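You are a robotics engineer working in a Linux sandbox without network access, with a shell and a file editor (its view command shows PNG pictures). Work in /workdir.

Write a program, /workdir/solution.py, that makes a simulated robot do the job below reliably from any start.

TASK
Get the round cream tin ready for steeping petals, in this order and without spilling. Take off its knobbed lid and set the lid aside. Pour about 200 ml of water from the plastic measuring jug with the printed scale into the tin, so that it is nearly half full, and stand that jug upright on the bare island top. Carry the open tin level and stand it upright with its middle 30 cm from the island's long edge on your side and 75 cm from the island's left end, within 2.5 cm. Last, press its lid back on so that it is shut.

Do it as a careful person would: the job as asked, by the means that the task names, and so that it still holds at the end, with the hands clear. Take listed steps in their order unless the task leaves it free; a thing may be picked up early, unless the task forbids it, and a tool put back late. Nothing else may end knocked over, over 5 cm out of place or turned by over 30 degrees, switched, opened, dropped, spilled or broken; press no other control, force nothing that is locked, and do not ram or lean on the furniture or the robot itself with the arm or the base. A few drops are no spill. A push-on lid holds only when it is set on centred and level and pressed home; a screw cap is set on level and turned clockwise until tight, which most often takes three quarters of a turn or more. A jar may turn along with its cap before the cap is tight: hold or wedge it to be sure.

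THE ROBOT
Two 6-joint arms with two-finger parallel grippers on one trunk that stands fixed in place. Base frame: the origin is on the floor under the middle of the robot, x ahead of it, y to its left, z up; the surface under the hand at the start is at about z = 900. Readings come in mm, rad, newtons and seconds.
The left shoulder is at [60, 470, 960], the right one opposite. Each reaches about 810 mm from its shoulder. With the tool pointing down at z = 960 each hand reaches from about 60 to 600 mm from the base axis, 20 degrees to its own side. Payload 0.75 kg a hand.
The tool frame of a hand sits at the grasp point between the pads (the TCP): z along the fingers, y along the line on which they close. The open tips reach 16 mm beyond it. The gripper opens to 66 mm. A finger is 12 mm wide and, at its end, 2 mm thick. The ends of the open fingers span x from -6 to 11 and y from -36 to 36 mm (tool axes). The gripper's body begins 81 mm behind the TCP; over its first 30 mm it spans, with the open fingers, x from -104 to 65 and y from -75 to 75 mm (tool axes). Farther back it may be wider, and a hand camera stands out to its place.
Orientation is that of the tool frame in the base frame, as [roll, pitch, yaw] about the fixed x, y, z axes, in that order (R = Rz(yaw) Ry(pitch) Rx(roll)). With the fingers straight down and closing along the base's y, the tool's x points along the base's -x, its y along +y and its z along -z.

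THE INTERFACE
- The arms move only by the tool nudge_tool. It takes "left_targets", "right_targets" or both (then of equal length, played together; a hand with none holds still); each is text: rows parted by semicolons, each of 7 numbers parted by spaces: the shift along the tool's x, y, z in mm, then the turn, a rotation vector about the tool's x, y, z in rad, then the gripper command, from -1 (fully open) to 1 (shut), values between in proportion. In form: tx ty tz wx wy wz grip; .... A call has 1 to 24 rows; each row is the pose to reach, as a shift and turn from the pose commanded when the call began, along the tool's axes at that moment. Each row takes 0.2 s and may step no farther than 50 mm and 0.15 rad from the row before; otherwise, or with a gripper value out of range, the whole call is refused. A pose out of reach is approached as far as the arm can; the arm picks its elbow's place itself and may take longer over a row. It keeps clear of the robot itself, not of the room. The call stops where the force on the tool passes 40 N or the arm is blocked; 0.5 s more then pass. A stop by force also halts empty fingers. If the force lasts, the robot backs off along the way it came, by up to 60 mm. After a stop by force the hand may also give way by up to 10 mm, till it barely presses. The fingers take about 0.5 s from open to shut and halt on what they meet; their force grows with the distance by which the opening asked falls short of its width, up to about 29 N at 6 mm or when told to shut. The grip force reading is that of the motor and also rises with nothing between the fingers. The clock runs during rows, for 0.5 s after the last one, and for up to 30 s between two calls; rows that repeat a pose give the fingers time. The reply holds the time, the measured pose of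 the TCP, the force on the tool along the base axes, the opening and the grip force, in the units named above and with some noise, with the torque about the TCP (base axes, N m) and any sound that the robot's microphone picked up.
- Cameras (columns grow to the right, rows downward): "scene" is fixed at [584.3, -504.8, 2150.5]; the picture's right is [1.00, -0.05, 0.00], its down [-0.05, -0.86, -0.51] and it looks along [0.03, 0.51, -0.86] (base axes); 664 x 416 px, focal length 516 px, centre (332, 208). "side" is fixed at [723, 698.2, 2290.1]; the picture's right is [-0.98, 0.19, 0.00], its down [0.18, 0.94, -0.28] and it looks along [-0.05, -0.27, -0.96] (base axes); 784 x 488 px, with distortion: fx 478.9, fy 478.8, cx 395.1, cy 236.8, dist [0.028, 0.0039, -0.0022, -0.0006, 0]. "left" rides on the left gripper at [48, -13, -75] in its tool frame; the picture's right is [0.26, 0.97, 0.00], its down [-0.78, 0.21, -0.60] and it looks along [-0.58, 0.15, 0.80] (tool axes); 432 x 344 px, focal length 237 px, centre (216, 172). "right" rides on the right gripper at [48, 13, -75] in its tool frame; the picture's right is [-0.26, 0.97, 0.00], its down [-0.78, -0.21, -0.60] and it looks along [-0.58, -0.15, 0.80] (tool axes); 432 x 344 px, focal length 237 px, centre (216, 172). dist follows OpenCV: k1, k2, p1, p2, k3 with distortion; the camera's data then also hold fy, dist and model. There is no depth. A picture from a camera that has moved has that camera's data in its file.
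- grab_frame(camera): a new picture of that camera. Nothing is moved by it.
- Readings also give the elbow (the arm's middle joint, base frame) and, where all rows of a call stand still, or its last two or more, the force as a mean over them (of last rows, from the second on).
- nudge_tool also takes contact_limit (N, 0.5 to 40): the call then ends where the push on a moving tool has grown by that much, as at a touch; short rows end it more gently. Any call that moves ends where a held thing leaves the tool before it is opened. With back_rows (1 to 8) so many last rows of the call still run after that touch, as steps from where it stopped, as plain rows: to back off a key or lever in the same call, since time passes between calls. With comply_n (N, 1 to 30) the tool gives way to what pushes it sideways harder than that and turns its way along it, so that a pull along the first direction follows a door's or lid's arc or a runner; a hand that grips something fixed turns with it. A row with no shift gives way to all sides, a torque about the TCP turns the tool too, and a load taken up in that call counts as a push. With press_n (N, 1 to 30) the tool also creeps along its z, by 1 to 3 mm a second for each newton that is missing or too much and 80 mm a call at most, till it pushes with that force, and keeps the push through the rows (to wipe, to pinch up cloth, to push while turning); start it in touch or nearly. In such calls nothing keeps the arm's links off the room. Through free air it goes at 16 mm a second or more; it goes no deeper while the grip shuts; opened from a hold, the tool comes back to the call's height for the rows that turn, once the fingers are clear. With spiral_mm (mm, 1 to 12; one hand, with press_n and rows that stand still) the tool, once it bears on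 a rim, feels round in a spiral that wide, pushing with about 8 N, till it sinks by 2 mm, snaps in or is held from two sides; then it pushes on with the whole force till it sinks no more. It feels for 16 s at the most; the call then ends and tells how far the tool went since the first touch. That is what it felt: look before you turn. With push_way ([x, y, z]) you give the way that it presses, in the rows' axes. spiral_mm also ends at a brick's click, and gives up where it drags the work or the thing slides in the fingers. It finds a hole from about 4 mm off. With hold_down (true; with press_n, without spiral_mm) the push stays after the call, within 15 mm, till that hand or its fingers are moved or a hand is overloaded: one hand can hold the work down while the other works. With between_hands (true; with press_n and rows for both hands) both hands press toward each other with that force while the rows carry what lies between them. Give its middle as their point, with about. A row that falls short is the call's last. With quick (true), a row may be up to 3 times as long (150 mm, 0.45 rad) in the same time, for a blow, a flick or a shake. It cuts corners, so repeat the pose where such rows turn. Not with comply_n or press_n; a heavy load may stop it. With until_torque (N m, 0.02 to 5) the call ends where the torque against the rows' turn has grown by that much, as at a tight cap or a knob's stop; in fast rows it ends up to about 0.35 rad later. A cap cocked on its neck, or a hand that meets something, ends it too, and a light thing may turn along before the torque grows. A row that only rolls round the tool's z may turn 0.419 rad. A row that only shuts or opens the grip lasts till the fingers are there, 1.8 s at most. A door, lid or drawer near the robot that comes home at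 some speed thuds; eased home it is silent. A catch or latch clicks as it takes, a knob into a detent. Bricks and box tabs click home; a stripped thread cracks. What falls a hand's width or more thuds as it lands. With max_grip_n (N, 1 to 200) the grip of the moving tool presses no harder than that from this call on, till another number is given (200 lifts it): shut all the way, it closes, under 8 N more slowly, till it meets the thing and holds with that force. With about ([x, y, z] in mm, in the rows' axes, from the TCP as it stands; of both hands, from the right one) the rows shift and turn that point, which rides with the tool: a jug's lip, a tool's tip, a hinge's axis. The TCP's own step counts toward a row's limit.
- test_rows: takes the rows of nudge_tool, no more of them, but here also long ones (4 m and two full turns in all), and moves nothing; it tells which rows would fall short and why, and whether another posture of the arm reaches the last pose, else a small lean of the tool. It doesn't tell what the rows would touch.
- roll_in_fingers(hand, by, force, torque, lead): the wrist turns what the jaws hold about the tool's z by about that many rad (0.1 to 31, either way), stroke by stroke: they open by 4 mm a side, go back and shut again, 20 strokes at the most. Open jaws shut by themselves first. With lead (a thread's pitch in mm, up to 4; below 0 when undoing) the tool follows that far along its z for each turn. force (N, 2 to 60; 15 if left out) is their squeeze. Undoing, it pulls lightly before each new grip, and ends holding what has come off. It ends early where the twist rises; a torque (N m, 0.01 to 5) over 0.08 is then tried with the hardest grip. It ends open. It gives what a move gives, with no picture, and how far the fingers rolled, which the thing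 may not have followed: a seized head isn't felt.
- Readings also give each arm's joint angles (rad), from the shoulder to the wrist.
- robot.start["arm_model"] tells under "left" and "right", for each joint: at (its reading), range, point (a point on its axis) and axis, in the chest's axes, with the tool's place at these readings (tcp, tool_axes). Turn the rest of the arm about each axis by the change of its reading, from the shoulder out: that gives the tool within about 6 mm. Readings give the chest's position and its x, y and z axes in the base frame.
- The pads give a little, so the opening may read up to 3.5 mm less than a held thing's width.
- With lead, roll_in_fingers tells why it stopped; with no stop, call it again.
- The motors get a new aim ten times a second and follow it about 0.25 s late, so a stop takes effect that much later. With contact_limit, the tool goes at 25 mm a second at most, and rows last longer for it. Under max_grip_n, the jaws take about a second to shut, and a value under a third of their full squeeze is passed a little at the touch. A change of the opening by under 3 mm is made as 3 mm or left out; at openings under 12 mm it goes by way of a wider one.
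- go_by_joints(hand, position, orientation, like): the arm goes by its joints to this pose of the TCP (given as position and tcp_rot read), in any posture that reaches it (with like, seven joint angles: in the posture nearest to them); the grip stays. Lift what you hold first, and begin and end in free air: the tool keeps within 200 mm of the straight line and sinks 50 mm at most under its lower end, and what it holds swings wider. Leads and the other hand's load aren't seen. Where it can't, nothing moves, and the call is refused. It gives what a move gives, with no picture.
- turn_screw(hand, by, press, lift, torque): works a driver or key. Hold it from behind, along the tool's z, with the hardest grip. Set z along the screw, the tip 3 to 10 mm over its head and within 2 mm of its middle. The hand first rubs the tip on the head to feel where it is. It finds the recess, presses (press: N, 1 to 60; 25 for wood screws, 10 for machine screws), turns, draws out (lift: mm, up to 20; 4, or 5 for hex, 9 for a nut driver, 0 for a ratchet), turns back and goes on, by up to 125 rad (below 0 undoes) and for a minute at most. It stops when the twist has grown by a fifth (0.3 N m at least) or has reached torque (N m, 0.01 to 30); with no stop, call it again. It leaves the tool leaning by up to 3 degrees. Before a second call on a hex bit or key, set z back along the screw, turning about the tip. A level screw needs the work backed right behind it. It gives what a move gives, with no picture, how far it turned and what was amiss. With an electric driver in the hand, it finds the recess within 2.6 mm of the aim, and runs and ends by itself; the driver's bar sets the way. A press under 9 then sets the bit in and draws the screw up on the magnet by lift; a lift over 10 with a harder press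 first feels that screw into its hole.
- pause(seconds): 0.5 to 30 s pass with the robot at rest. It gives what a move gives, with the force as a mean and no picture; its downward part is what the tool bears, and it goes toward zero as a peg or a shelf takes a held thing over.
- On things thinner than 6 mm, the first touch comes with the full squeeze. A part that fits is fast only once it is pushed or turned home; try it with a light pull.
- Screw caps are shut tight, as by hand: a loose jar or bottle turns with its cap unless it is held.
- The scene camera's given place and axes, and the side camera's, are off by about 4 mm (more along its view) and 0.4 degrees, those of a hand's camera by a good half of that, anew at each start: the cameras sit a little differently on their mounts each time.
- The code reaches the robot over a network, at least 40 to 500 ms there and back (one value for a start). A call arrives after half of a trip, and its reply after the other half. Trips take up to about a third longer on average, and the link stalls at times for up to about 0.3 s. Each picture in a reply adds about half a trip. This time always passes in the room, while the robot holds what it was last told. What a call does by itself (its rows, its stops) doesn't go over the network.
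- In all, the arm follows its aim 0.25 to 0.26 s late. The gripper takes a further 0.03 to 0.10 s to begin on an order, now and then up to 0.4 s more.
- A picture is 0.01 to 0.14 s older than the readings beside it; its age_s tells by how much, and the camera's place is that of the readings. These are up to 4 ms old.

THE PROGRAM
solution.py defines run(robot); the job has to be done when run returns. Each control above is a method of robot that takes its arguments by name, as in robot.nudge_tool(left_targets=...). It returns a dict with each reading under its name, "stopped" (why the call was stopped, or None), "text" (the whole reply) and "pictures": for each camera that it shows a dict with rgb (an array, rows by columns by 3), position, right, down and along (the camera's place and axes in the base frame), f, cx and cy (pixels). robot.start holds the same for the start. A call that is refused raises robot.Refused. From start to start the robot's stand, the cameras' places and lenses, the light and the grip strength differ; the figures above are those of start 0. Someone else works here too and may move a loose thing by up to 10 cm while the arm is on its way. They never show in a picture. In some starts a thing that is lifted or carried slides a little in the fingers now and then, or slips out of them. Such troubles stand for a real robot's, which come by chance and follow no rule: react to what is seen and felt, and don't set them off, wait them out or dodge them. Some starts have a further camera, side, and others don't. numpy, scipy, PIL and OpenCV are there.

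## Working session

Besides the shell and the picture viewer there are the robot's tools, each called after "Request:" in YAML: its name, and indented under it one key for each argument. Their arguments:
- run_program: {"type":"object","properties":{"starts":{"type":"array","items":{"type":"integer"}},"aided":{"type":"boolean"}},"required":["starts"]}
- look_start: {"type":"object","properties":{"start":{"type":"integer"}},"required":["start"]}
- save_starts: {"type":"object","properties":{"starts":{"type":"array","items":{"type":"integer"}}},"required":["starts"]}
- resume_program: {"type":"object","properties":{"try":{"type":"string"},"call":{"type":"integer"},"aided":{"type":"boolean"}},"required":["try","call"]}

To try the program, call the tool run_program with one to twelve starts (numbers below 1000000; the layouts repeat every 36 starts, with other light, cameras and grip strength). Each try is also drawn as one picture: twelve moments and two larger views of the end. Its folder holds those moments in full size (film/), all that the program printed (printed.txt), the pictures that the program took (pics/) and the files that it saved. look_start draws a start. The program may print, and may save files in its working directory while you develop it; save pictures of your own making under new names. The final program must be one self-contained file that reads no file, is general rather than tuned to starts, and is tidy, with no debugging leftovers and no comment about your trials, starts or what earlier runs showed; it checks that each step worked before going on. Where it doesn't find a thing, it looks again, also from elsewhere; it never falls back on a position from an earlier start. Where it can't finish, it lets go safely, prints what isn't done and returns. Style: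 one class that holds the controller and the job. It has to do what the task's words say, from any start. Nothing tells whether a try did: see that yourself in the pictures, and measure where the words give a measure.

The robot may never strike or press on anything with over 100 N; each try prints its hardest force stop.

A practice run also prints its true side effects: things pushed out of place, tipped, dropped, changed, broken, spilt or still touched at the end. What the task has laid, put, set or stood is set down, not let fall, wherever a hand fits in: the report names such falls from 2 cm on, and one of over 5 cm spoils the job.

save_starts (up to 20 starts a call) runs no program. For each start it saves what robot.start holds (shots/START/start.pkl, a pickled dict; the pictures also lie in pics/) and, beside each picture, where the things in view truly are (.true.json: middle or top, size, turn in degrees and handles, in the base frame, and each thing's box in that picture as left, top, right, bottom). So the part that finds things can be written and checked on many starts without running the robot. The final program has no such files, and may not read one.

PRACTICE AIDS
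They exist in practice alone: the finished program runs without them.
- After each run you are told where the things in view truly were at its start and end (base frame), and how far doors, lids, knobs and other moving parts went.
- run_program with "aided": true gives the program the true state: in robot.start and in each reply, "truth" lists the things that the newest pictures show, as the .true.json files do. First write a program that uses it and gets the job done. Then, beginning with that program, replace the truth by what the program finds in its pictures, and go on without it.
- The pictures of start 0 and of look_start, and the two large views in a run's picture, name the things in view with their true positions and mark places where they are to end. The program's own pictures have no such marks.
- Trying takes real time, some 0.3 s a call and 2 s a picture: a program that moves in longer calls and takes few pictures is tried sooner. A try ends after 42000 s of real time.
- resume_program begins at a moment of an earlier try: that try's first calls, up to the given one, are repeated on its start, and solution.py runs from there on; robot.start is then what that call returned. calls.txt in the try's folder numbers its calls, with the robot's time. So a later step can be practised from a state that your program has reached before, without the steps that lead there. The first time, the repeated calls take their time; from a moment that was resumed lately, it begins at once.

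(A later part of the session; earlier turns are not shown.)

```bash
cd /workdir; cat > ov.py <<'E'
import pickle,json,glob,numpy as np
for s in range(40):
    d=pickle.load(open(f'shots/{s}/start.pkl','rb'))
    T={}
    for f in glob.glob(f'shots/{s}/pics/*.true.json'):
        for t in json.load(open(f))['things']:
            T.setdefault(t['name'],t)
    t=T.get('petal tin');j=T.get('measuring jug');i=T.get('island top');l=T.get('lid')
    print(s,list(d['pictures']),'tin',t['centre'],t['size'],t['yaw'],'jug',j['centre'],j['size'],j['yaw'],j['handles'],'isl',i,'lid',l['size'],l['handles'])
    print('    L',d['left_position'],'R',d['right_position'],d['chest position'],d['arm_model']['left']['point'][1], d['pictures']['scene']['position'],d['pictures']['scene']['f'],d['pictures']['scene']['rgb'].shape, sorted(set(T)))
E
python3 ov.py
```

```text
0 ['scene', 'right', 'left', 'side'] tin [410.0, 70.0, 940.0] [96.0, 96.0, 80.0] -90.0 jug [410.0, -165.0, 972.0] [173.0, 120.0, 145.0] -90.0 [[410.0, -245.0, 980.0]] isl {'name': 'island top', 'top': [710.0, 350.0, 900.0], 'size': [1140.0, 880.0], 'yaw': -90.0} lid [101.0, 101.0, 44.0] [[410.0, 70.0, 1005.0]]
    L [302.4, 184.8, 1187.4] R [300.5, -470.8, 1158.3] [-0.1, -0.1, 960.0] [60.0, 470.0, 0.0] [ 584.3 -504.8 2150.5] 516.2 (416, 664, 3) ['island top', 'lid', 'measuring jug', 'petal tin', 'rose', 'rose leaf', 'rose petal', 'short rose', 'stem offcut']
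1 ['scene', 'right', 'left', 'side'] tin [410.0, 70.0, 940.0] [96.0, 96.0, 80.0] -90.0 jug [410.0, -165.0, 972.0] [173.0, 120.0, 145.0] -90.0 [[410.0, -245.0, 980.0]] isl {'name': 'island top', 'top': [710.0, 350.0, 900.0], 'size': [1140.0, 880.0], 'yaw': -90.0} lid [101.0, 101.0, 44.0] [[410.0, 70.0, 1005.0]]
    L [295.4, 195.7, 1187.6] R [300.2, -470.7, 1158.5] [0.0, -0.1, 959.9] [60.0, 470.0, 0.0] [ 613.3 -747.6 1929.7] 469.5 (416, 664, 3) ['island top', 'lid', 'measuring jug', 'petal tin', 'rose', 'rose leaf', 'rose petal', 'short rose', 'stem offcut']
2 ['scene', 'right', 'left', 'side'] tin [410.0, -30.0, 940.0] [96.0, 96.0, 80.0] -90.0 jug [410.0, -265.0, 972.0] [173.0, 120.0, 145.0] -90.0 [[410.0, -345.0, 980.0]] isl {'name': 'island top', 'top': [710.0, 250.0, 900.0], 'size': [1140.0, 880.0], 'yaw': -90.0} lid [101.0, 101.0, 44.0] [[410.0, -30.0, 1005.0]]
    L [301.0, 470.2, 1184.5] R [268.0, -112.3, 1186.6] [0.0, -0.0, 960.1] [60.0, 470.0, 0.0] [1551.   146.7 1941.4] 418.0 (416, 664, 3) ['bud vase', 'gift card', 'island top', 'kitchen scale tare button', 'lid', 'measuring jug', 'petal tin', 'rose leaf', 'rose petal', 'top left island unit drawer']
3 ['scene', 'right', 'left', 'side'] tin [410.0, 70.0, 940.0] [96.0, 96.0, 80.0] -90.0 jug [410.0, -165.0, 972.0] [173.0, 120.0, 145.0] -90.0 [[410.0, -245.0, 980.0]] isl {'name': 'island top', 'top': [710.0, 350.0, 900.0], 'size': [1140.0, 880.0], 'yaw': -90.0} lid [101.0, 101.0, 44.0] [[410.0, 70.0, 1005.0]]
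    L [310.9, 280.1, 1187.8] R [300.3, -470.6, 1158.6] [0.1, -0.0, 960.1] [60.0, 470.0, 0.0] [ 970.  -699.2 1923.4] 412.9 (416, 664, 3) ['island top', 'lid', 'measuring jug', 'petal tin', 'rose', 'rose leaf', 'rose petal', 'short rose', 'stem offcut']
4 ['scene', 'right', 'left', 'side'] tin [410.0, 70.0, 940.0] [96.0, 96.0, 80.0] -90.0 jug [410.0, -165.0, 972.0] [173.0, 120.0, 145.0] -90.0 [[410.0, -245.0, 980.0]] isl {'name': 'island top', 'top': [710.0, 350.0, 900.0], 'size': [1140.0, 880.0], 'yaw': -90.0} lid [101.0, 101.0, 44.0] [[410.0, 70.0, 1005.0]]
    L [291.0, 202.6, 1186.9] R [300.7, -470.0, 1158.5] [0.0, 0.1, 960.0] [60.0, 470.0, 0.0] [ 501.3 -507.4 2139.7] 531.3 (416, 664, 3) ['island top', 'lid', 'measuring jug', 'petal tin', 'rose', 'rose leaf', 'rose petal', 'short rose', 'stem offcut']
5 ['scene', 'right', 'left', 'side'] tin [410.0, -30.0, 940.0] [96.0, 96.0, 80.0] -90.0 jug [410.0, -265.0, 972.0] [173.0, 120.0, 145.0] -90.0 [[410.0, -345.0, 980.0]] isl {'name': 'island top', 'top': [710.0, 250.0, 900.0], 'size': [1140.0, 880.0], 'yaw': -90.0} lid [101.0, 101.0, 44.0] [[410.0, -30.0, 1005.0]]
    L [253.3, 142.5, 1187.1] R [300.4, -469.8, 1158.1] [-0.1, -0.1, 959.9] [60.0, 470.0, 0.0] [ 342.8 -493.2 2098. ] 559.0 (416, 664, 3) ['island top', 'lid', 'measuring jug', 'petal tin', 'rose', 'rose leaf', 'rose petal', 'short rose', 'stem offcut']
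6 ['scene', 'right', 'left', 'side'] tin [410.0, 70.0, 940.0] [96.0, 96.0, 80.0] -90.0 jug [410.0, -165.0, 972.0] [173.0, 120.0, 145.0] -90.0 [[410.0, -245.0, 980.0]] isl {'name': 'island top', 'top': [710.0, 350.0, 900.0], 'size': [1140.0, 880.0], 'yaw': -90.0} lid [101.0, 101.0, 44.0] [[410.0, 70.0, 1005.0]]
    L [300.6, 188.5, 1186.8] R [300.4, -470.3, 1158.5] [-0.0, -0.0, 959.9] [60.0, 470.0, 0.0] [ 939.5 -796.3 1809.8] 454.8 (416, 664, 3) ['island top', 'lid', 'measuring jug', 'petal tin', 'rose', 'rose leaf', 'rose petal', 'short rose', 'stem offcut']
7 ['scene', 'right', 'left', 'side'] tin [410.0, 70.0, 940.0] [96.0, 96.0, 80.0] -90.0 jug [410.0, -165.0, 972.0] [173.0, 120.0, 145.0] -90.0 [[410.0, -245.0, 980.0]] isl {'name': 'island top', 'top': [710.0, 350.0, 900.0], 'size': [1140.0, 880.0], 'yaw': -90.0} lid [101.0, 101.0, 44.0] [[410.0, 70.0, 1005.0]]
    L [269.2, 230.6, 1188.1] R [300.4, -470.0, 1158.1] [0.1, -0.0, 960.0] [60.0, 470.0, 0.0] [1376.   469.5 2125.7] 481.6 (416, 664, 3) ['island top', 'lid', 'measuring jug', 'petal tin', 'rose', 'rose leaf', 'rose petal', 'short rose', 'stem offcut']
8 ['scene', 'right', 'left', 'side'] tin [410.0, -30.0, 940.0] [96.0, 96.0, 80.0] -90.0 jug [410.0, -265.0, 972.0] [173.0, 120.0, 145.0] -90.0 [[410.0, -345.0, 980.0]] isl {'name': 'island top', 'top': [710.0, 250.0, 900.0], 'size': [1140.0, 880.0], 'yaw': -90.0} lid [101.0, 101.0, 44.0] [[410.0, -30.0, 1005.0]]
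    L [267.3, 114.0, 1186.0] R [267.0, -114.2, 1186.6] [0.1, 0.1, 960.0] [60.0, 470.0, 0.0] [1380.9  156.9 2096.8] 396.3 (416, 664, 3) ['island top', 'lid', 'measuring jug', 'petal tin', 'rose leaf', 'rose petal']
9 ['scene', 'right', 'left', 'side'] tin [410.0, 70.0, 940.0] [96.0, 96.0, 80.0] -90.0 jug [410.0, -165.0, 972.0] [173.0, 120.0, 145.0] -90.0 [[410.0, -245.0, 980.0]] isl {'name': 'island top', 'top': [710.0, 350.0, 900.0], 'size': [1140.0, 880.0], 'yaw': -90.0} lid [101.0, 101.0, 44.0] [[410.0, 70.0, 1005.0]]
    L [267.9, 233.2, 1187.6] R [300.5, -469.7, 1158.6] [-0.2, 0.1, 960.0] [60.0, 470.0, 0.0] [ 489.9 -543.1 2113.6] 544.5 (416, 664, 3) ['island top', 'lid', 'measuring jug', 'petal tin', 'rose', 'rose leaf', 'rose petal', 'short rose', 'stem offcut']
10 ['scene', 'right', 'left', 'side'] tin [410.0, 70.0, 940.0] [96.0, 96.0, 80.0] -90.0 jug [410.0, -165.0, 972.0] [173.0, 120.0, 145.0] -90.0 [[410.0, -245.0, 980.0]] isl {'name': 'island top', 'top': [710.0, 350.0, 900.0], 'size': [1140.0, 880.0], 'yaw': -90.0} lid [101.0, 101.0, 44.0] [[410.0, 70.0, 1005.0]]
    L [280.9, 215.8, 1186.9] R [300.5, -470.3, 1158.5] [0.1, -0.1, 959.8] [60.0, 470.0, 0.0] [ 940.1 -592.3 2043.2] 409.7 (416, 664, 3) ['island top', 'lid', 'measuring jug', 'petal tin', 'rose', 'rose leaf', 'rose petal', 'short rose', 'stem offcut']
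11 ['scene', 'right', 'left', 'side'] tin [410.0, -30.0, 940.0] [96.0, 96.0, 80.0] -90.0 jug [410.0, -265.0, 972.0] [173.0, 120.0, 145.0] -90.0 [[410.0, -345.0, 980.0]] isl {'name': 'island top', 'top': [710.0, 250.0, 900.0], 'size': [1140.0, 880.0], 'yaw': -90.0} lid [101.0, 101.0, 44.0] [[410.0, -30.0, 1005.0]]
    L [268.8, 110.5, 1185.5] R [300.5, -470.2, 1158.1] [-0.2, -0.0, 959.9] [60.0, 470.0, 0.0] [  642.9 -1134.4  1987.6] 571.5 (416, 664, 3) ['island top', 'lid', 'measuring jug', 'petal tin', 'rose', 'rose leaf', 'rose petal', 'short rose', 'stem offcut']
12 ['scene', 'right', 'left', 'side'] tin [410.0, 70.0, 940.0] [96.0, 96.0, 80.0] -90.0 jug [410.0, -165.0, 972.0] [173.0, 120.0, 145.0] -90.0 [[410.0, -245.0, 980.0]] isl {'name': 'island top', 'top': [710.0, 350.0, 900.0], 'size': [1140.0, 880.0], 'yaw': -90.0} lid [101.0, 101.0, 44.0] [[410.0, 70.0, 1005.0]]
    L [269.5, 230.9, 1187.4] R [300.7, -469.7, 1158.9] [-0.0, -0.1, 960.1] [60.0, 470.0, 0.0] [ 839.7 -759.5 1893.8] 471.0 (416, 664, 3) ['island top', 'lid', 'measuring jug', 'petal tin', 'rose', 'rose leaf', 'rose petal', 'short rose', 'stem offcut']
13 ['scene', 'right', 'left', 'side'] tin [410.0, 70.0, 940.0] [96.0, 96.0, 80.0] -90.0 jug [410.0, -165.0, 972.0] [173.0, 120.0, 145.0] -90.0 [[410.0, -245.0, 980.0]] isl {'name': 'island top', 'top': [710.0, 350.0, 900.0], 'size': [1140.0, 880.0], 'yaw': -90.0} lid [101.0, 101.0, 44.0] [[410.0, 70.0, 1005.0]]
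    L [292.7, 200.1, 1186.9] R [300.3, -469.9, 1158.2] [-0.1, -0.0, 960.0] [60.0, 470.0, 0.0] [ 981.8 -875.3 2256.9] 537.1 (416, 664, 3) ['island top', 'lid', 'measuring jug', 'petal tin', 'rose', 'rose leaf', 'rose petal', 'short rose', 'stem offcut']
14 ['scene', 'right', 'left', 'side'] tin [410.0, -30.0, 940.0] [96.0, 96.0, 80.0] -90.0 jug [410.0, -265.0, 972.0] [173.0, 120.0, 145.0] -90.0 [[410.0, -345.0, 980.0]] isl {'name': 'island top', 'top': [710.0, 250.0, 900.0], 'size': [1140.0, 880.0], 'yaw': -90.0} lid [101.0, 101.0, 44.0] [[410.0, -30.0, 1005.0]]
    L [300.7, 469.8, 1158.0] R [300.9, -469.8, 1158.0] [-0.0, 0.0, 960.0] [60.0, 470.0, 0.0] [1434.3 -332.7 1906.3] 356.3 (416, 664, 3) ['bud vase', 'gift card', 'island top', 'lid', 'measuring jug', 'petal tin', 'rose', 'rose leaf', 'rose petal', 'short rose']
15 ['scene', 'right', 'left', 'side'] tin [410.0, 70.0, 940.0] [96.0, 96.0, 80.0] -90.0 jug [410.0, -165.0, 972.0] [173.0, 120.0, 145.0] -90.0 [[410.0, -245.0, 980.0]] isl {'name': 'island top', 'top': [710.0, 350.0, 900.0], 'size': [1140.0, 880.0], 'yaw': -90.0} lid [101.0, 101.0, 44.0] [[410.0, 70.0, 1005.0]]
    L [301.6, 186.8, 1186.9] R [300.6, -470.2, 1158.2] [0.1, 0.1, 960.1] [60.0, 470.0, 0.0] [ 238.8 -697.3 1879. ] 567.3 (416, 664, 3) ['island top', 'lid', 'measuring jug', 'petal tin', 'rose', 'rose leaf', 'rose petal', 'short rose', 'stem offcut']
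16 ['scene', 'right', 'left', 'side'] tin [410.0, 70.0, 940.0] [96.0, 96.0, 80.0] -90.0 jug [410.0, -165.0, 972.0] [173.0, 120.0, 145.0] -90.0 [[410.0, -245.0, 980.0]] isl {'name': 'island top', 'top': [710.0, 350.0, 900.0], 'size': [1140.0, 880.0], 'yaw': -90.0} lid [101.0, 101.0, 44.0] [[410.0, 70.0, 1005.0]]
    L [273.7, 225.3, 1187.8] R [300.3, -470.2, 1158.3] [0.0, 0.1, 959.9] [60.0, 470.0, 0.0] [ 250.7 -487.8 2086.7] 571.5 (416, 664, 3) ['island top', 'lid', 'measuring jug', 'petal tin', 'rose', 'rose leaf', 'rose petal', 'short rose', 'stem offcut']
17 ['scene', 'right', 'left', 'side'] tin [410.0, -30.0, 940.0] [96.0, 96.0, 80.0] -90.0 jug [410.0, -265.0, 972.0] [173.0, 120.0, 145.0] -90.0 [[410.0, -345.0, 980.0]] isl {'name': 'island top', 'top': [710.0, 250.0, 900.0], 'size': [1140.0, 880.0], 'yaw': -90.0} lid [101.0, 101.0, 44.0] [[410.0, -30.0, 1005.0]]
    L [257.8, 132.0, 1186.5] R [300.4, -469.9, 1158.5] [0.0, -0.1, 959.9] [60.0, 470.0, 0.0] [1293.1 -608.8 1799.6] 344.0 (416, 664, 3) ['island top', 'lid', 'measuring jug', 'petal tin', 'rose', 'rose leaf', 'rose petal', 'short rose', 'stem offcut']
18 ['scene', 'right', 'left', 'side'] tin [410.0, 70.0, 940.0] [96.0, 96.0, 80.0] -90.0 jug [410.0, -165.0, 972.0] [173.0, 120.0, 145.0] -90.0 [[410.0, -245.0, 980.0]] isl {'name': 'island top', 'top': [710.0, 350.0, 900.0], 'size': [1140.0, 880.0], 'yaw': -90.0} lid [101.0, 101.0, 44.0] [[410.0, 70.0, 1005.0]]
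    L [299.8, 189.8, 1187.4] R [300.2, -469.7, 1158.2] [-0.1, 0.2, 960.0] [60.0, 470.0, 0.0] [1026.8 -794.7 1771.9] 428.9 (416, 664, 3) ['island top', 'lid', 'measuring jug', 'petal tin', 'rose', 'rose leaf', 'rose petal', 'short rose', 'stem offcut']
19 ['scene', 'right', 'left', 'side'] tin [410.0, 70.0, 940.0] [96.0, 96.0, 80.0] -90.0 jug [410.0, -165.0, 972.0] [173.0, 120.0, 145.0] -90.0 [[410.0, -245.0, 980.0]] isl {'name': 'island top', 'top': [710.0, 350.0, 900.0], 'size': [1140.0, 880.0], 'yaw': -90.0} lid [101.0, 101.0, 44.0] [[410.0, 70.0, 1005.0]]
    L [313.1, 277.9, 1187.9] R [300.5, -470.2, 1158.1] [-0.1, 0.2, 959.9] [60.0, 470.0, 0.0] [1041.7 -614.5 1981.3] 411.3 (416, 664, 3) ['island top', 'lid', 'measuring jug', 'petal tin', 'rose', 'rose leaf', 'rose petal', 'short rose']
20 ['scene', 'right', 'left', 'side'] tin [410.0, -30.0, 940.0] [96.0, 96.0, 80.0] -90.0 jug [410.0, -265.0, 972.0] [173.0, 120.0, 145.0] -90.0 [[410.0, -345.0, 980.0]] isl {'name': 'island top', 'top': [710.0, 250.0, 900.0], 'size': [1140.0, 880.0], 'yaw': -90.0} lid [101.0, 101.0, 44.0] [[410.0, -30.0, 1005.0]]
    L [255.2, 137.7, 1187.0] R [266.7, -115.0, 1186.1] [-0.1, -0.1, 960.0] [60.0, 470.0, 0.0] [1495.8 -232.2 1870. ] 357.0 (416, 664, 3) ['island top', 'lid', 'measuring jug', 'petal tin', 'rose leaf', 'rose petal']
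21 ['scene', 'right', 'left', 'side'] tin [410.0, 70.0, 940.0] [96.0, 96.0, 80.0] -90.0 jug [410.0, -165.0, 972.0] [173.0, 120.0, 145.0] -90.0 [[410.0, -245.0, 980.0]] isl {'name': 'island top', 'top': [710.0, 350.0, 900.0], 'size': [1140.0, 880.0], 'yaw': -90.0} lid [101.0, 101.0, 44.0] [[410.0, 70.0, 1005.0]]
    L [300.3, 189.2, 1187.5] R [300.3, -470.3, 1158.2] [-0.0, -0.1, 959.9] [60.0, 470.0, 0.0] [ 643.2 -507.7 2150.9] 489.9 (416, 664, 3) ['island top', 'lid', 'measuring jug', 'petal tin', 'rose', 'rose leaf', 'rose petal', 'short rose', 'stem offcut']
22 ['scene', 'right', 'left', 'side'] tin [410.0, 70.0, 940.0] [96.0, 96.0, 80.0] -90.0 jug [410.0, -165.0, 972.0] [173.0, 120.0, 145.0] -90.0 [[410.0, -245.0, 980.0]] isl {'name': 'island top', 'top': [710.0, 350.0, 900.0], 'size': [1140.0, 880.0], 'yaw': -90.0} lid [101.0, 101.0, 44.0] [[410.0, 70.0, 1005.0]]
    L [302.6, 185.5, 1187.1] R [300.3, -469.7, 1158.7] [-0.0, -0.1, 960.2] [60.0, 470.0, 0.0] [ 248.5 -472.  2099.3] 571.5 (416, 664, 3) ['island top', 'lid', 'measuring jug', 'petal tin', 'rose', 'rose leaf', 'rose petal', 'short rose', 'stem offcut']
23 ['scene', 'right', 'left', 'side'] tin [410.0, -30.0, 940.0] [96.0, 96.0, 80.0] -90.0 jug [410.0, -265.0, 972.0] [173.0, 120.0, 145.0] -90.0 [[410.0, -345.0, 980.0]] isl {'name': 'island top', 'top': [710.0, 250.0, 900.0], 'size': [1140.0, 880.0], 'yaw': -90.0} lid [101.0, 101.0, 44.0] [[410.0, -30.0, 1005.0]]
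    L [264.9, 119.8, 1186.6] R [300.5, -470.4, 1158.3] [-0.2, -0.0, 960.0] [60.0, 470.0, 0.0] [ 139.3 -451.2 2040.1] 528.7 (416, 664, 3) ['island top', 'lid', 'measuring jug', 'petal tin', 'rose', 'rose leaf', 'rose petal', 'short rose', 'stem offcut']
24 ['scene', 'right', 'left', 'side'] tin [410.0, 70.0, 940.0] [96.0, 96.0, 80.0] -90.0 jug [410.0, -165.0, 972.0] [173.0, 120.0, 145.0] -90.0 [[410.0, -245.0, 980.0]] isl {'name': 'island top', 'top': [710.0, 350.0, 900.0], 'size': [1140.0, 880.0], 'yaw': -90.0} lid [101.0, 101.0, 44.0] [[410.0, 70.0, 1005.0]]
    L [282.3, 214.6, 1186.8] R [300.5, -470.1, 1158.3] [0.2, 0.2, 960.0] [60.0, 470.0, 0.0] [ 221.7 -449.9 2101.6] 571.5 (416, 664, 3) ['island top', 'lid', 'measuring jug', 'petal tin', 'rose', 'rose leaf', 'rose petal', 'short rose', 'stem offcut']
25 ['scene', 'right', 'left', 'side'] tin [410.0, 70.0, 940.0] [96.0, 96.0, 80.0] -90.0 jug [410.0, -165.0, 972.0] [173.0, 120.0, 145.0] -90.0 [[410.0, -245.0, 980.0]] isl {'name': 'island top', 'top': [710.0, 350.0, 900.0], 'size': [1140.0, 880.0], 'yaw': -90.0} lid [101.0, 101.0, 44.0] [[410.0, 70.0, 1005.0]]
    L [273.2, 226.8, 1188.0] R [300.4, -470.5, 1158.0] [-0.2, -0.0, 959.9] [60.0, 470.0, 0.0] [ 312.3 -496.2 2102.7] 571.5 (416, 664, 3) ['island top', 'lid', 'measuring jug', 'petal tin', 'rose', 'rose leaf', 'rose petal', 'short rose', 'stem offcut']
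26 ['scene', 'right', 'left', 'side'] tin [410.0, -30.0, 940.0] [96.0, 96.0, 80.0] -90.0 jug [410.0, -265.0, 972.0] [173.0, 120.0, 145.0] -90.0 [[410.0, -345.0, 980.0]] isl {'name': 'island top', 'top': [710.0, 250.0, 900.0], 'size': [1140.0, 880.0], 'yaw': -90.0} lid [101.0, 101.0, 44.0] [[410.0, -30.0, 1005.0]]
    L [259.3, 129.9, 1187.2] R [260.2, -129.4, 1186.9] [-0.0, -0.1, 960.0] [60.0, 470.0, 0.0] [1500.6  122.6 1990.8] 402.6 (416, 664, 3) ['island top', 'lid', 'measuring jug', 'petal tin', 'rose leaf', 'rose petal']
27 ['scene', 'right', 'left', 'side'] tin [410.0, 70.0, 940.0] [96.0, 96.0, 80.0] -90.0 jug [410.0, -165.0, 972.0] [173.0, 120.0, 145.0] -90.0 [[410.0, -245.0, 980.0]] isl {'name': 'island top', 'top': [710.0, 350.0, 900.0], 'size': [1140.0, 880.0], 'yaw': -90.0} lid [101.0, 101.0, 44.0] [[410.0, 70.0, 1005.0]]
    L [302.0, 186.3, 1187.1] R [300.5, -470.4, 1158.7] [-0.1, -0.2, 960.0] [60.0, 470.0, 0.0] [1363.4  571.1 2104.7] 518.4 (416, 664, 3) ['island top', 'lid', 'measuring jug', 'petal tin', 'rose', 'rose leaf', 'rose petal', 'short rose', 'stem offcut']
28 ['scene', 'right', 'left', 'side'] tin [410.0, -30.0, 940.0] [96.0, 96.0, 80.0] -90.0 jug [410.0, -265.0, 972.0] [173.0, 120.0, 145.0] -90.0 [[410.0, -345.0, 980.0]] isl {'name': 'island top', 'top': [710.0, 250.0, 900.0], 'size': [1140.0, 880.0], 'yaw': -90.0} lid [101.0, 101.0, 44.0] [[410.0, -30.0, 1005.0]]
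    L [258.5, 131.8, 1186.2] R [269.2, -109.6, 1186.8] [0.0, -0.1, 960.0] [60.0, 470.0, 0.0] [ 534.  -558.9 2047.8] 481.7 (416, 664, 3) ['island top', 'lid', 'measuring jug', 'petal tin', 'rose leaf', 'rose petal']
29 ['scene', 'right', 'left', 'side'] tin [410.0, 70.0, 940.0] [96.0, 96.0, 80.0] -90.0 jug [410.0, -165.0, 972.0] [173.0, 120.0, 145.0] -90.0 [[410.0, -245.0, 980.0]] isl {'name': 'island top', 'top': [710.0, 350.0, 900.0], 'size': [1140.0, 880.0], 'yaw': -90.0} lid [101.0, 101.0, 44.0] [[410.0, 70.0, 1005.0]]
    L [295.2, 196.8, 1186.8] R [300.3, -470.4, 1158.5] [-0.1, -0.1, 960.2] [60.0, 470.0, 0.0] [ 677.8 -767.7 1905.7] 507.4 (416, 664, 3) ['island top', 'lid', 'measuring jug', 'petal tin', 'rose', 'rose leaf', 'rose petal', 'short rose', 'stem offcut']
30 ['scene', 'right', 'left', 'side'] tin [410.0, -30.0, 940.0] [96.0, 96.0, 80.0] -90.0 jug [410.0, -265.0, 972.0] [173.0, 120.0, 145.0] -90.0 [[410.0, -345.0, 980.0]] isl {'name': 'island top', 'top': [710.0, 250.0, 900.0], 'size': [1140.0, 880.0], 'yaw': -90.0} lid [101.0, 101.0, 44.0] [[410.0, -30.0, 1005.0]]
    L [262.2, 124.1, 1186.5] R [261.7, -125.5, 1186.6] [0.0, 0.0, 960.2] [60.0, 470.0, 0.0] [ 240.6 -738.9 1747.7] 496.5 (416, 664, 3) ['island top', 'lid', 'measuring jug', 'petal tin', 'rose leaf', 'rose petal']
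31 ['scene', 'right', 'left', 'side'] tin [410.0, 70.0, 940.0] [96.0, 96.0, 80.0] -90.0 jug [410.0, -165.0, 972.0] [173.0, 120.0, 145.0] -90.0 [[410.0, -245.0, 980.0]] isl {'name': 'island top', 'top': [710.0, 350.0, 900.0], 'size': [1140.0, 880.0], 'yaw': -90.0} lid [101.0, 101.0, 44.0] [[410.0, 70.0, 1005.0]]
    L [272.0, 226.5, 1187.8] R [300.7, -470.1, 1158.8] [0.1, -0.1, 960.0] [60.0, 470.0, 0.0] [1217.6 -611.  1889.4] 371.3 (416, 664, 3) ['island top', 'lid', 'measuring jug', 'petal tin', 'rose', 'rose leaf', 'rose petal', 'short rose']
32 ['scene', 'right', 'left', 'side'] tin [410.0, -30.0, 940.0] [96.0, 96.0, 80.0] -90.0 jug [410.0, -265.0, 972.0] [173.0, 120.0, 145.0] -90.0 [[410.0, -345.0, 980.0]] isl {'name': 'island top', 'top': [710.0, 250.0, 900.0], 'size': [1140.0, 880.0], 'yaw': -90.0} lid [101.0, 101.0, 44.0] [[410.0, -30.0, 1005.0]]
    L [266.9, 115.8, 1186.4] R [300.7, -470.2, 1158.3] [-0.1, 0.0, 960.1] [60.0, 470.0, 0.0] [  94.4 -475.2 2000.4] 529.2 (416, 664, 3) ['island top', 'lid', 'measuring jug', 'petal tin', 'rose', 'rose leaf', 'rose petal', 'short rose']
33 ['scene', 'right', 'left', 'side'] tin [410.0, 70.0, 940.0] [96.0, 96.0, 80.0] -90.0 jug [410.0, -165.0, 972.0] [173.0, 120.0, 145.0] -90.0 [[410.0, -245.0, 980.0]] isl {'name': 'island top', 'top': [710.0, 350.0, 900.0], 'size': [1140.0, 880.0], 'yaw': -90.0} lid [101.0, 101.0, 44.0] [[410.0, 70.0, 1005.0]]
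    L [271.1, 228.3, 1187.7] R [300.8, -470.0, 1158.1] [-0.2, 0.0, 959.9] [60.0, 470.0, 0.0] [ 362.6 -489.3 2122.4] 569.7 (416, 664, 3) ['island top', 'lid', 'measuring jug', 'petal tin', 'rose', 'rose leaf', 'rose petal', 'short rose', 'stem offcut']
34 ['scene', 'right', 'left', 'side'] tin [410.0, -30.0, 940.0] [96.0, 96.0, 80.0] -90.0 jug [410.0, -265.0, 972.0] [173.0, 120.0, 145.0] -90.0 [[410.0, -345.0, 980.0]] isl {'name': 'island top', 'top': [710.0, 250.0, 900.0], 'size': [1140.0, 880.0], 'yaw': -90.0} lid [101.0, 101.0, 44.0] [[410.0, -30.0, 1005.0]]
    L [300.3, 470.3, 1158.6] R [300.4, -469.9, 1158.0] [0.1, -0.0, 959.8] [60.0, 470.0, 0.0] [ 212.  -432.  2091.4] 571.5 (416, 664, 3) ['bud vase', 'gift card', 'island top', 'lid', 'measuring jug', 'petal tin', 'rose', 'rose leaf', 'rose petal', 'short rose']
35 ['scene', 'right', 'left', 'side'] tin [410.0, -30.0, 940.0] [96.0, 96.0, 80.0] -90.0 jug [410.0, -265.0, 972.0] [173.0, 120.0, 145.0] -90.0 [[410.0, -345.0, 980.0]] isl {'name': 'island top', 'top': [710.0, 250.0, 900.0], 'size': [1140.0, 880.0], 'yaw': -90.0} lid [101.0, 101.0, 44.0] [[410.0, -30.0, 1005.0]]
    L [263.2, 123.0, 1187.1] R [300.4, -470.5, 1158.5] [-0.1, 0.1, 960.0] [60.0, 470.0, 0.0] [ 775.8 -774.8 1878.1] 461.5 (416, 664, 3) ['island top', 'lid', 'measuring jug', 'petal tin', 'rose', 'rose leaf', 'rose petal', 'short rose', 'stem offcut']
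36 ['scene', 'right', 'left', 'side'] tin [410.0, 70.0, 940.0] [96.0, 96.0, 80.0] -90.0 jug [410.0, -165.0, 972.0] [173.0, 120.0, 145.0] -90.0 [[410.0, -245.0, 980.0]] isl {'name': 'island top', 'top': [710.0, 350.0, 900.0], 'size': [1140.0, 880.0], 'yaw': -90.0} lid [101.0, 101.0, 44.0] [[410.0, 70.0, 1005.0]]
    L [269.3, 230.0, 1188.0] R [300.7, -470.6, 1158.5] [-0.0, -0.1, 960.1] [60.0, 470.0, 0.0] [ 903.3 -680.9 1965.3] 414.7 (416, 664, 3) ['island top', 'lid', 'measuring jug', 'petal tin', 'rose', 'rose leaf', 'rose petal', 'short rose', 'stem offcut']
37 ['scene', 'right', 'left', 'side'] tin [410.0, 70.0, 940.0] [96.0, 96.0, 80.0] -90.0 jug [410.0, -165.0, 972.0] [173.0, 120.0, 145.0] -90.0 [[410.0, -245.0, 980.0]] isl {'name': 'island top', 'top': [710.0, 350.0, 900.0], 'size': [1140.0, 880.0], 'yaw': -90.0} lid [101.0, 101.0, 44.0] [[410.0, 70.0, 1005.0]]
    L [294.6, 196.8, 1187.6] R [300.3, -470.5, 1158.5] [0.0, -0.0, 959.9] [60.0, 470.0, 0.0] [  569.  -1042.5  2119.6] 571.5 (416, 664, 3) ['island top', 'lid', 'measuring jug', 'petal tin', 'rose', 'rose leaf', 'rose petal', 'short rose', 'stem offcut']
38 ['scene', 'right', 'left', 'side'] tin [410.0, -30.0, 940.0] [96.0, 96.0, 80.0] -90.0 jug [410.0, -265.0, 972.0] [173.0, 120.0, 145.0] -90.0 [[410.0, -345.0, 980.0]] isl {'name': 'island top', 'top': [710.0, 250.0, 900.0], 'size': [1140.0, 880.0], 'yaw': -90.0} lid [101.0, 101.0, 44.0] [[410.0, -30.0, 1005.0]]
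    L [267.2, 113.1, 1186.4] R [300.6, -470.5, 1158.5] [-0.2, -0.0, 959.8] [60.0, 470.0, 0.0] [ -54.5 -631.2 1716. ] 524.8 (416, 664, 3) ['island top', 'lid', 'measuring jug', 'petal tin', 'rose', 'rose leaf', 'rose petal', 'short rose', 'stem offcut']
39 ['scene', 'right', 'left', 'side'] tin [410.0, 70.0, 940.0] [96.0, 96.0, 80.0] -90.0 jug [410.0, -165.0, 972.0] [173.0, 120.0, 145.0] -90.0 [[410.0, -245.0, 980.0]] isl {'name': 'island top', 'top': [710.0, 350.0, 900.0], 'size': [1140.0, 880.0], 'yaw': -90.0} lid [101.0, 101.0, 44.0] [[410.0, 70.0, 1005.0]]
    L [297.3, 193.4, 1186.9] R [300.4, -470.6, 1158.8] [0.2, 0.1, 960.1] [60.0, 470.0, 0.0] [ 445.7 -518.1 2123.9] 552.0 (416, 664, 3) ['island top', 'lid', 'measuring jug', 'petal tin', 'rose', 'rose leaf', 'rose petal', 'short rose', 'stem offcut']
```

```bash
cd /workdir; mkdir -p v; cat > mont.py <<'E'
import pickle,numpy as np,cv2,sys
cam=sys.argv[1]; ss=list(map(int,sys.argv[3:]))
ims=[]
for s in ss:
    d=pickle.load(open(f'shots/{s}/start.pkl','rb'))
    im=d['pictures'][cam]['rgb'][:,:,::-1].copy()
    im=cv2.resize(im,(664,416))
    cv2.putText(im,str(s),(5,25),0,0.9,(0,255,255),2)
    ims.append(im)
while len(ims)%3: ims.append(ims[0]*0)
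cv2.imwrite(sys.argv[2],np.vstack([np.hstack(ims[i:i+3]) for i in range(0,len(ims),3)]))
E
python3 mont.py scene v/m0.png 0 1 2 3 4 5 6 7 8; python3 mont.py scene v/m1.png 9 10 11 12 13 14 15 16 17;python3 mont.py scene v/m2.png 18 19 20 21 22 23 24 25 26;python3 mont.py scene v/m3.png 27 28 29 30 31 32 33 34 35
```

```text
(no output)
```

View /workdir/v/m0.png

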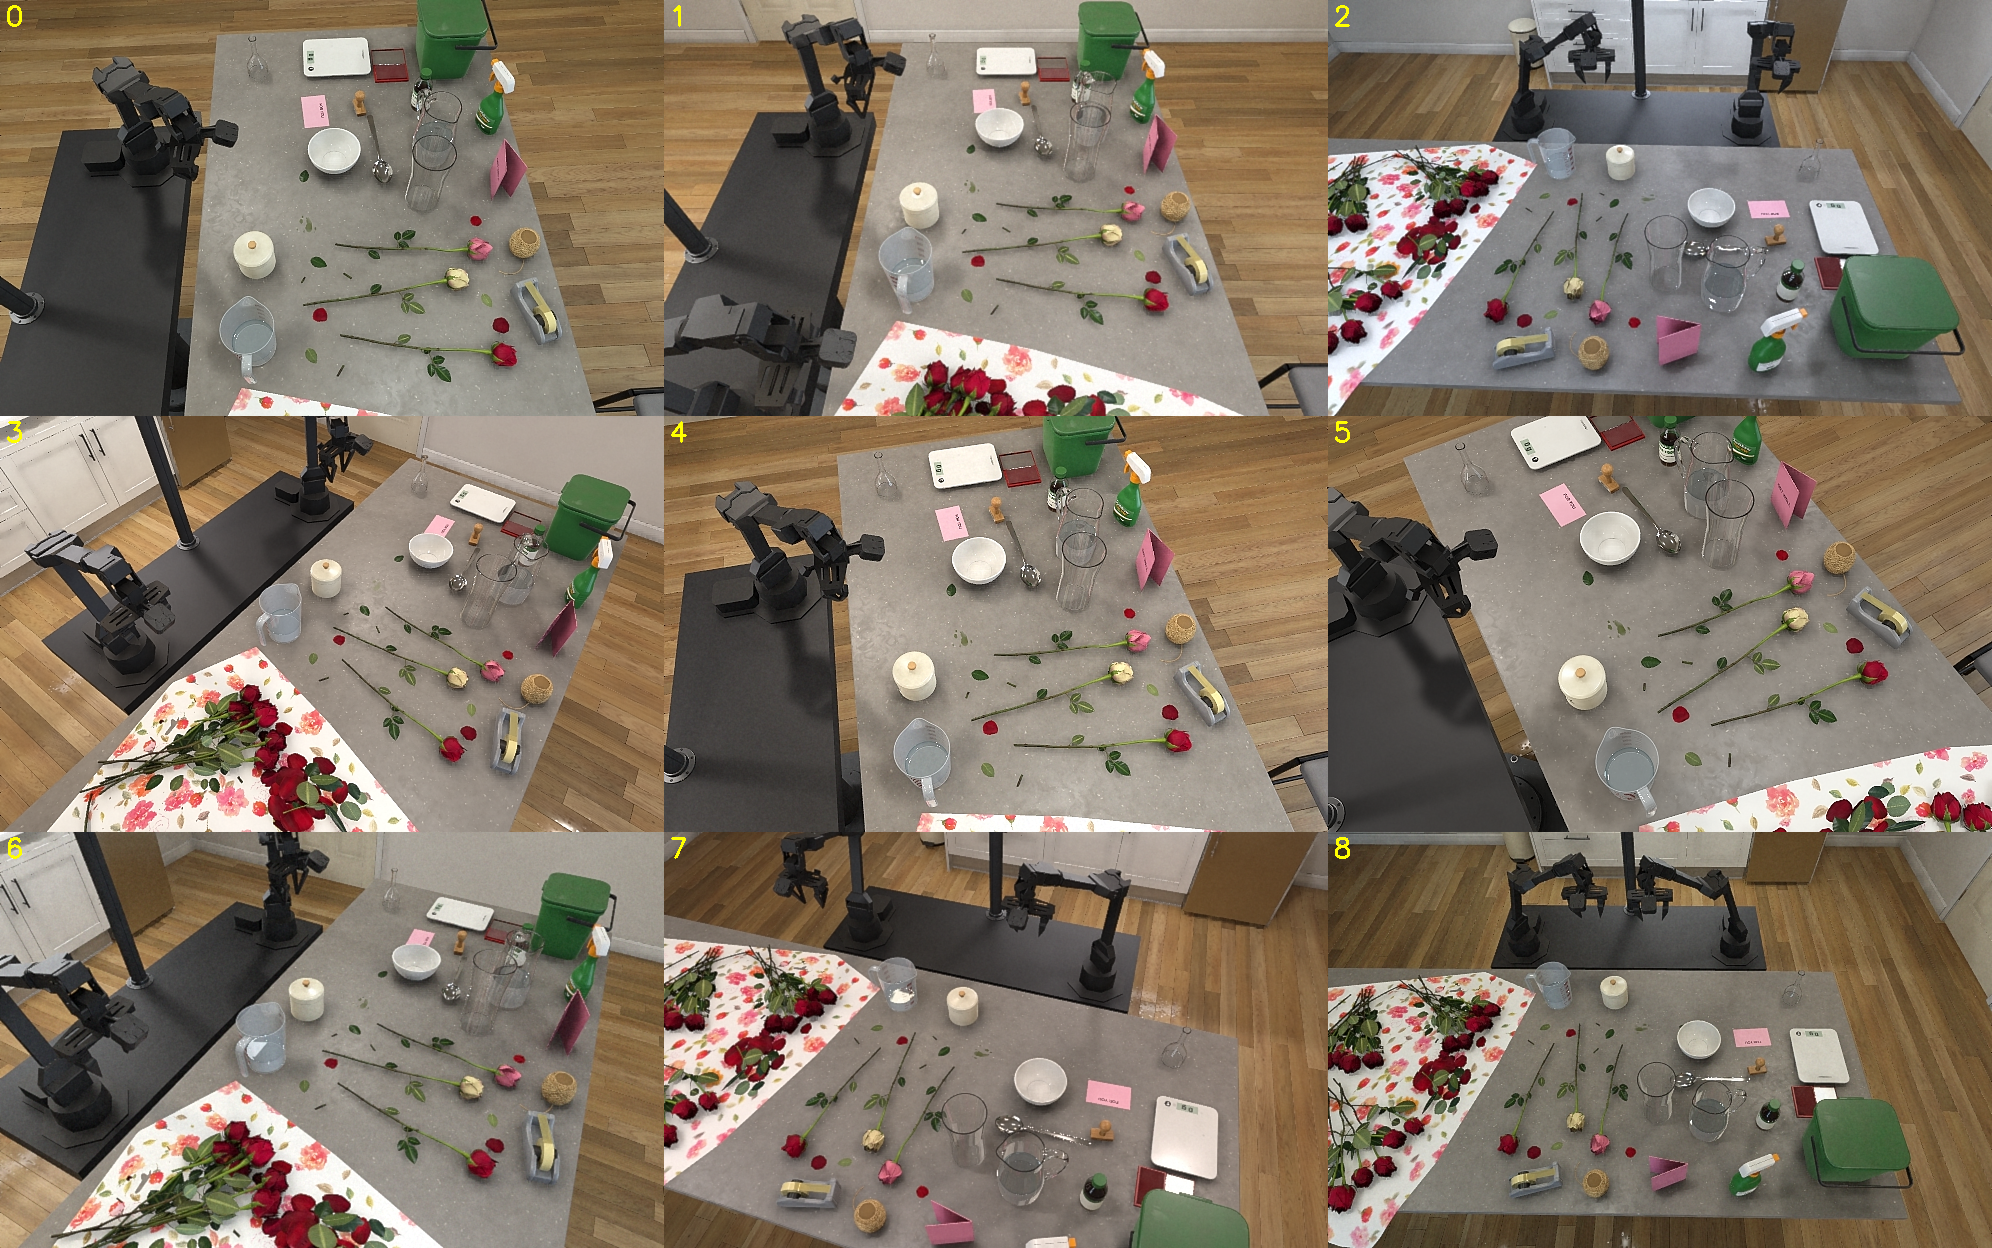

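```bash
cd /workdir; cat > zoom.py <<'E'
import pickle,numpy as np,cv2,sys,json
name=sys.argv[1]; out=sys.argv[2]; cam=sys.argv[3]; ss=list(map(int,sys.argv[4:]))
ims=[]
for s in ss:
    d=pickle.load(open(f'shots/{s}/start.pkl','rb'))
    im=d['pictures'][cam]['rgb'][:,:,::-1].copy()
    t=[t for t in json.load(open(f'shots/{s}/pics/000_{cam}.true.json'))['things'] if t['name']==name]
    if not t or 'box' not in t[0]: continue
    b=t[0]['box']; cx=(b[0]+b[2])//2; cy=(b[1]+b[3])//2
    im=cv2.copyMakeBorder(im,50,50,50,50,cv2.BORDER_CONSTANT)
    c=cv2.resize(im[cy:cy+100,cx:cx+100],(400,400),interpolation=cv2.INTER_CUBIC)
    cv2.putText(c,str(s),(5,25),0,0.9,(0,255,255),2)
    ims.append(c)
while len(ims)%4: ims.append(ims[0]*0)
cv2.imwrite(out,np.vstack([np.hstack(ims[i:i+4]) for i in range(0,len(ims),4)]))
E
python3 zoom.py "measuring jug" v/z.png scene 0 1 2 3 5 6 7 11 15 17 23 38
python3 - <<'E'
import pickle,numpy as np
np.set_printoptions(precision=0,suppress=True)
for s in range(0,40,3):
    d=pickle.load(open(f'/workdir/shots/{s}/start.pkl','rb'))
    p=d['pictures']['side']; print(s,p['position'],round(p['f']),p['rgb'].shape,p.get('model'), {k:[x for x in v if x not in('rgb','position','right','down','along','f','cx','cy','age_s')] for k,v in d['pictures'].items() if k!='side'}, d['pictures']['left']['f'],d['pictures']['left']['rgb'].shape)
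E
```

```text
0 [ 723.  698. 2290.] 479 (488, 784, 3) radial {'scene': [], 'right': [], 'left': []} 237.1 (344, 432, 3)
3 [ 1193. -1338.  2272.] 666 (488, 784, 3) radial {'scene': [], 'right': [], 'left': []} 237.1 (344, 432, 3)
6 [ 926.  444. 2334.] 604 (488, 784, 3) radial {'scene': [], 'right': [], 'left': []} 237.1 (344, 432, 3)
9 [ 496.  495. 2346.] 479 (488, 784, 3) radial {'scene': [], 'right': [], 'left': []} 237.1 (344, 432, 3)
12 [ 842.  516. 2336.] 618 (488, 784, 3) radial {'scene': [], 'right': [], 'left': []} 237.1 (344, 432, 3)
15 [1113. -976. 2090.] 666 (488, 784, 3) radial {'scene': [], 'right': [], 'left': []} 237.1 (344, 432, 3)
18 [ 862. -230. 2282.] 368 (488, 784, 3) radial {'scene': [], 'right': [], 'left': []} 237.1 (344, 432, 3)
21 [ 530.  727. 2275.] 441 (488, 784, 3) radial {'scene': [], 'right': [], 'left': []} 237.1 (344, 432, 3)
24 [1056.  -58. 2283.] 437 (488, 784, 3) radial {'scene': [], 'right': [], 'left': []} 237.1 (344, 432, 3)
27 [ 859. -108. 2322.] 385 (488, 784, 3) radial {'scene': [], 'right': [], 'left': []} 237.1 (344, 432, 3)
30 [ 506.  563. 2292.] 460 (488, 784, 3) radial {'scene': [], 'right': [], 'left': []} 237.1 (344, 432, 3)
33 [ 417.  682. 2276.] 323 (488, 784, 3) radial {'scene': [], 'right': [], 'left': []} 237.1 (344, 432, 3)
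36 [ 744. -186. 2311.] 412 (488, 784, 3) radial {'scene': [], 'right': [], 'left': []} 237.1 (344, 432, 3)
39 [ 981.  254. 2340.] 483 (488, 784, 3) radial {'scene': [], 'right': [], 'left': []} 237.1 (344, 432, 3)
```

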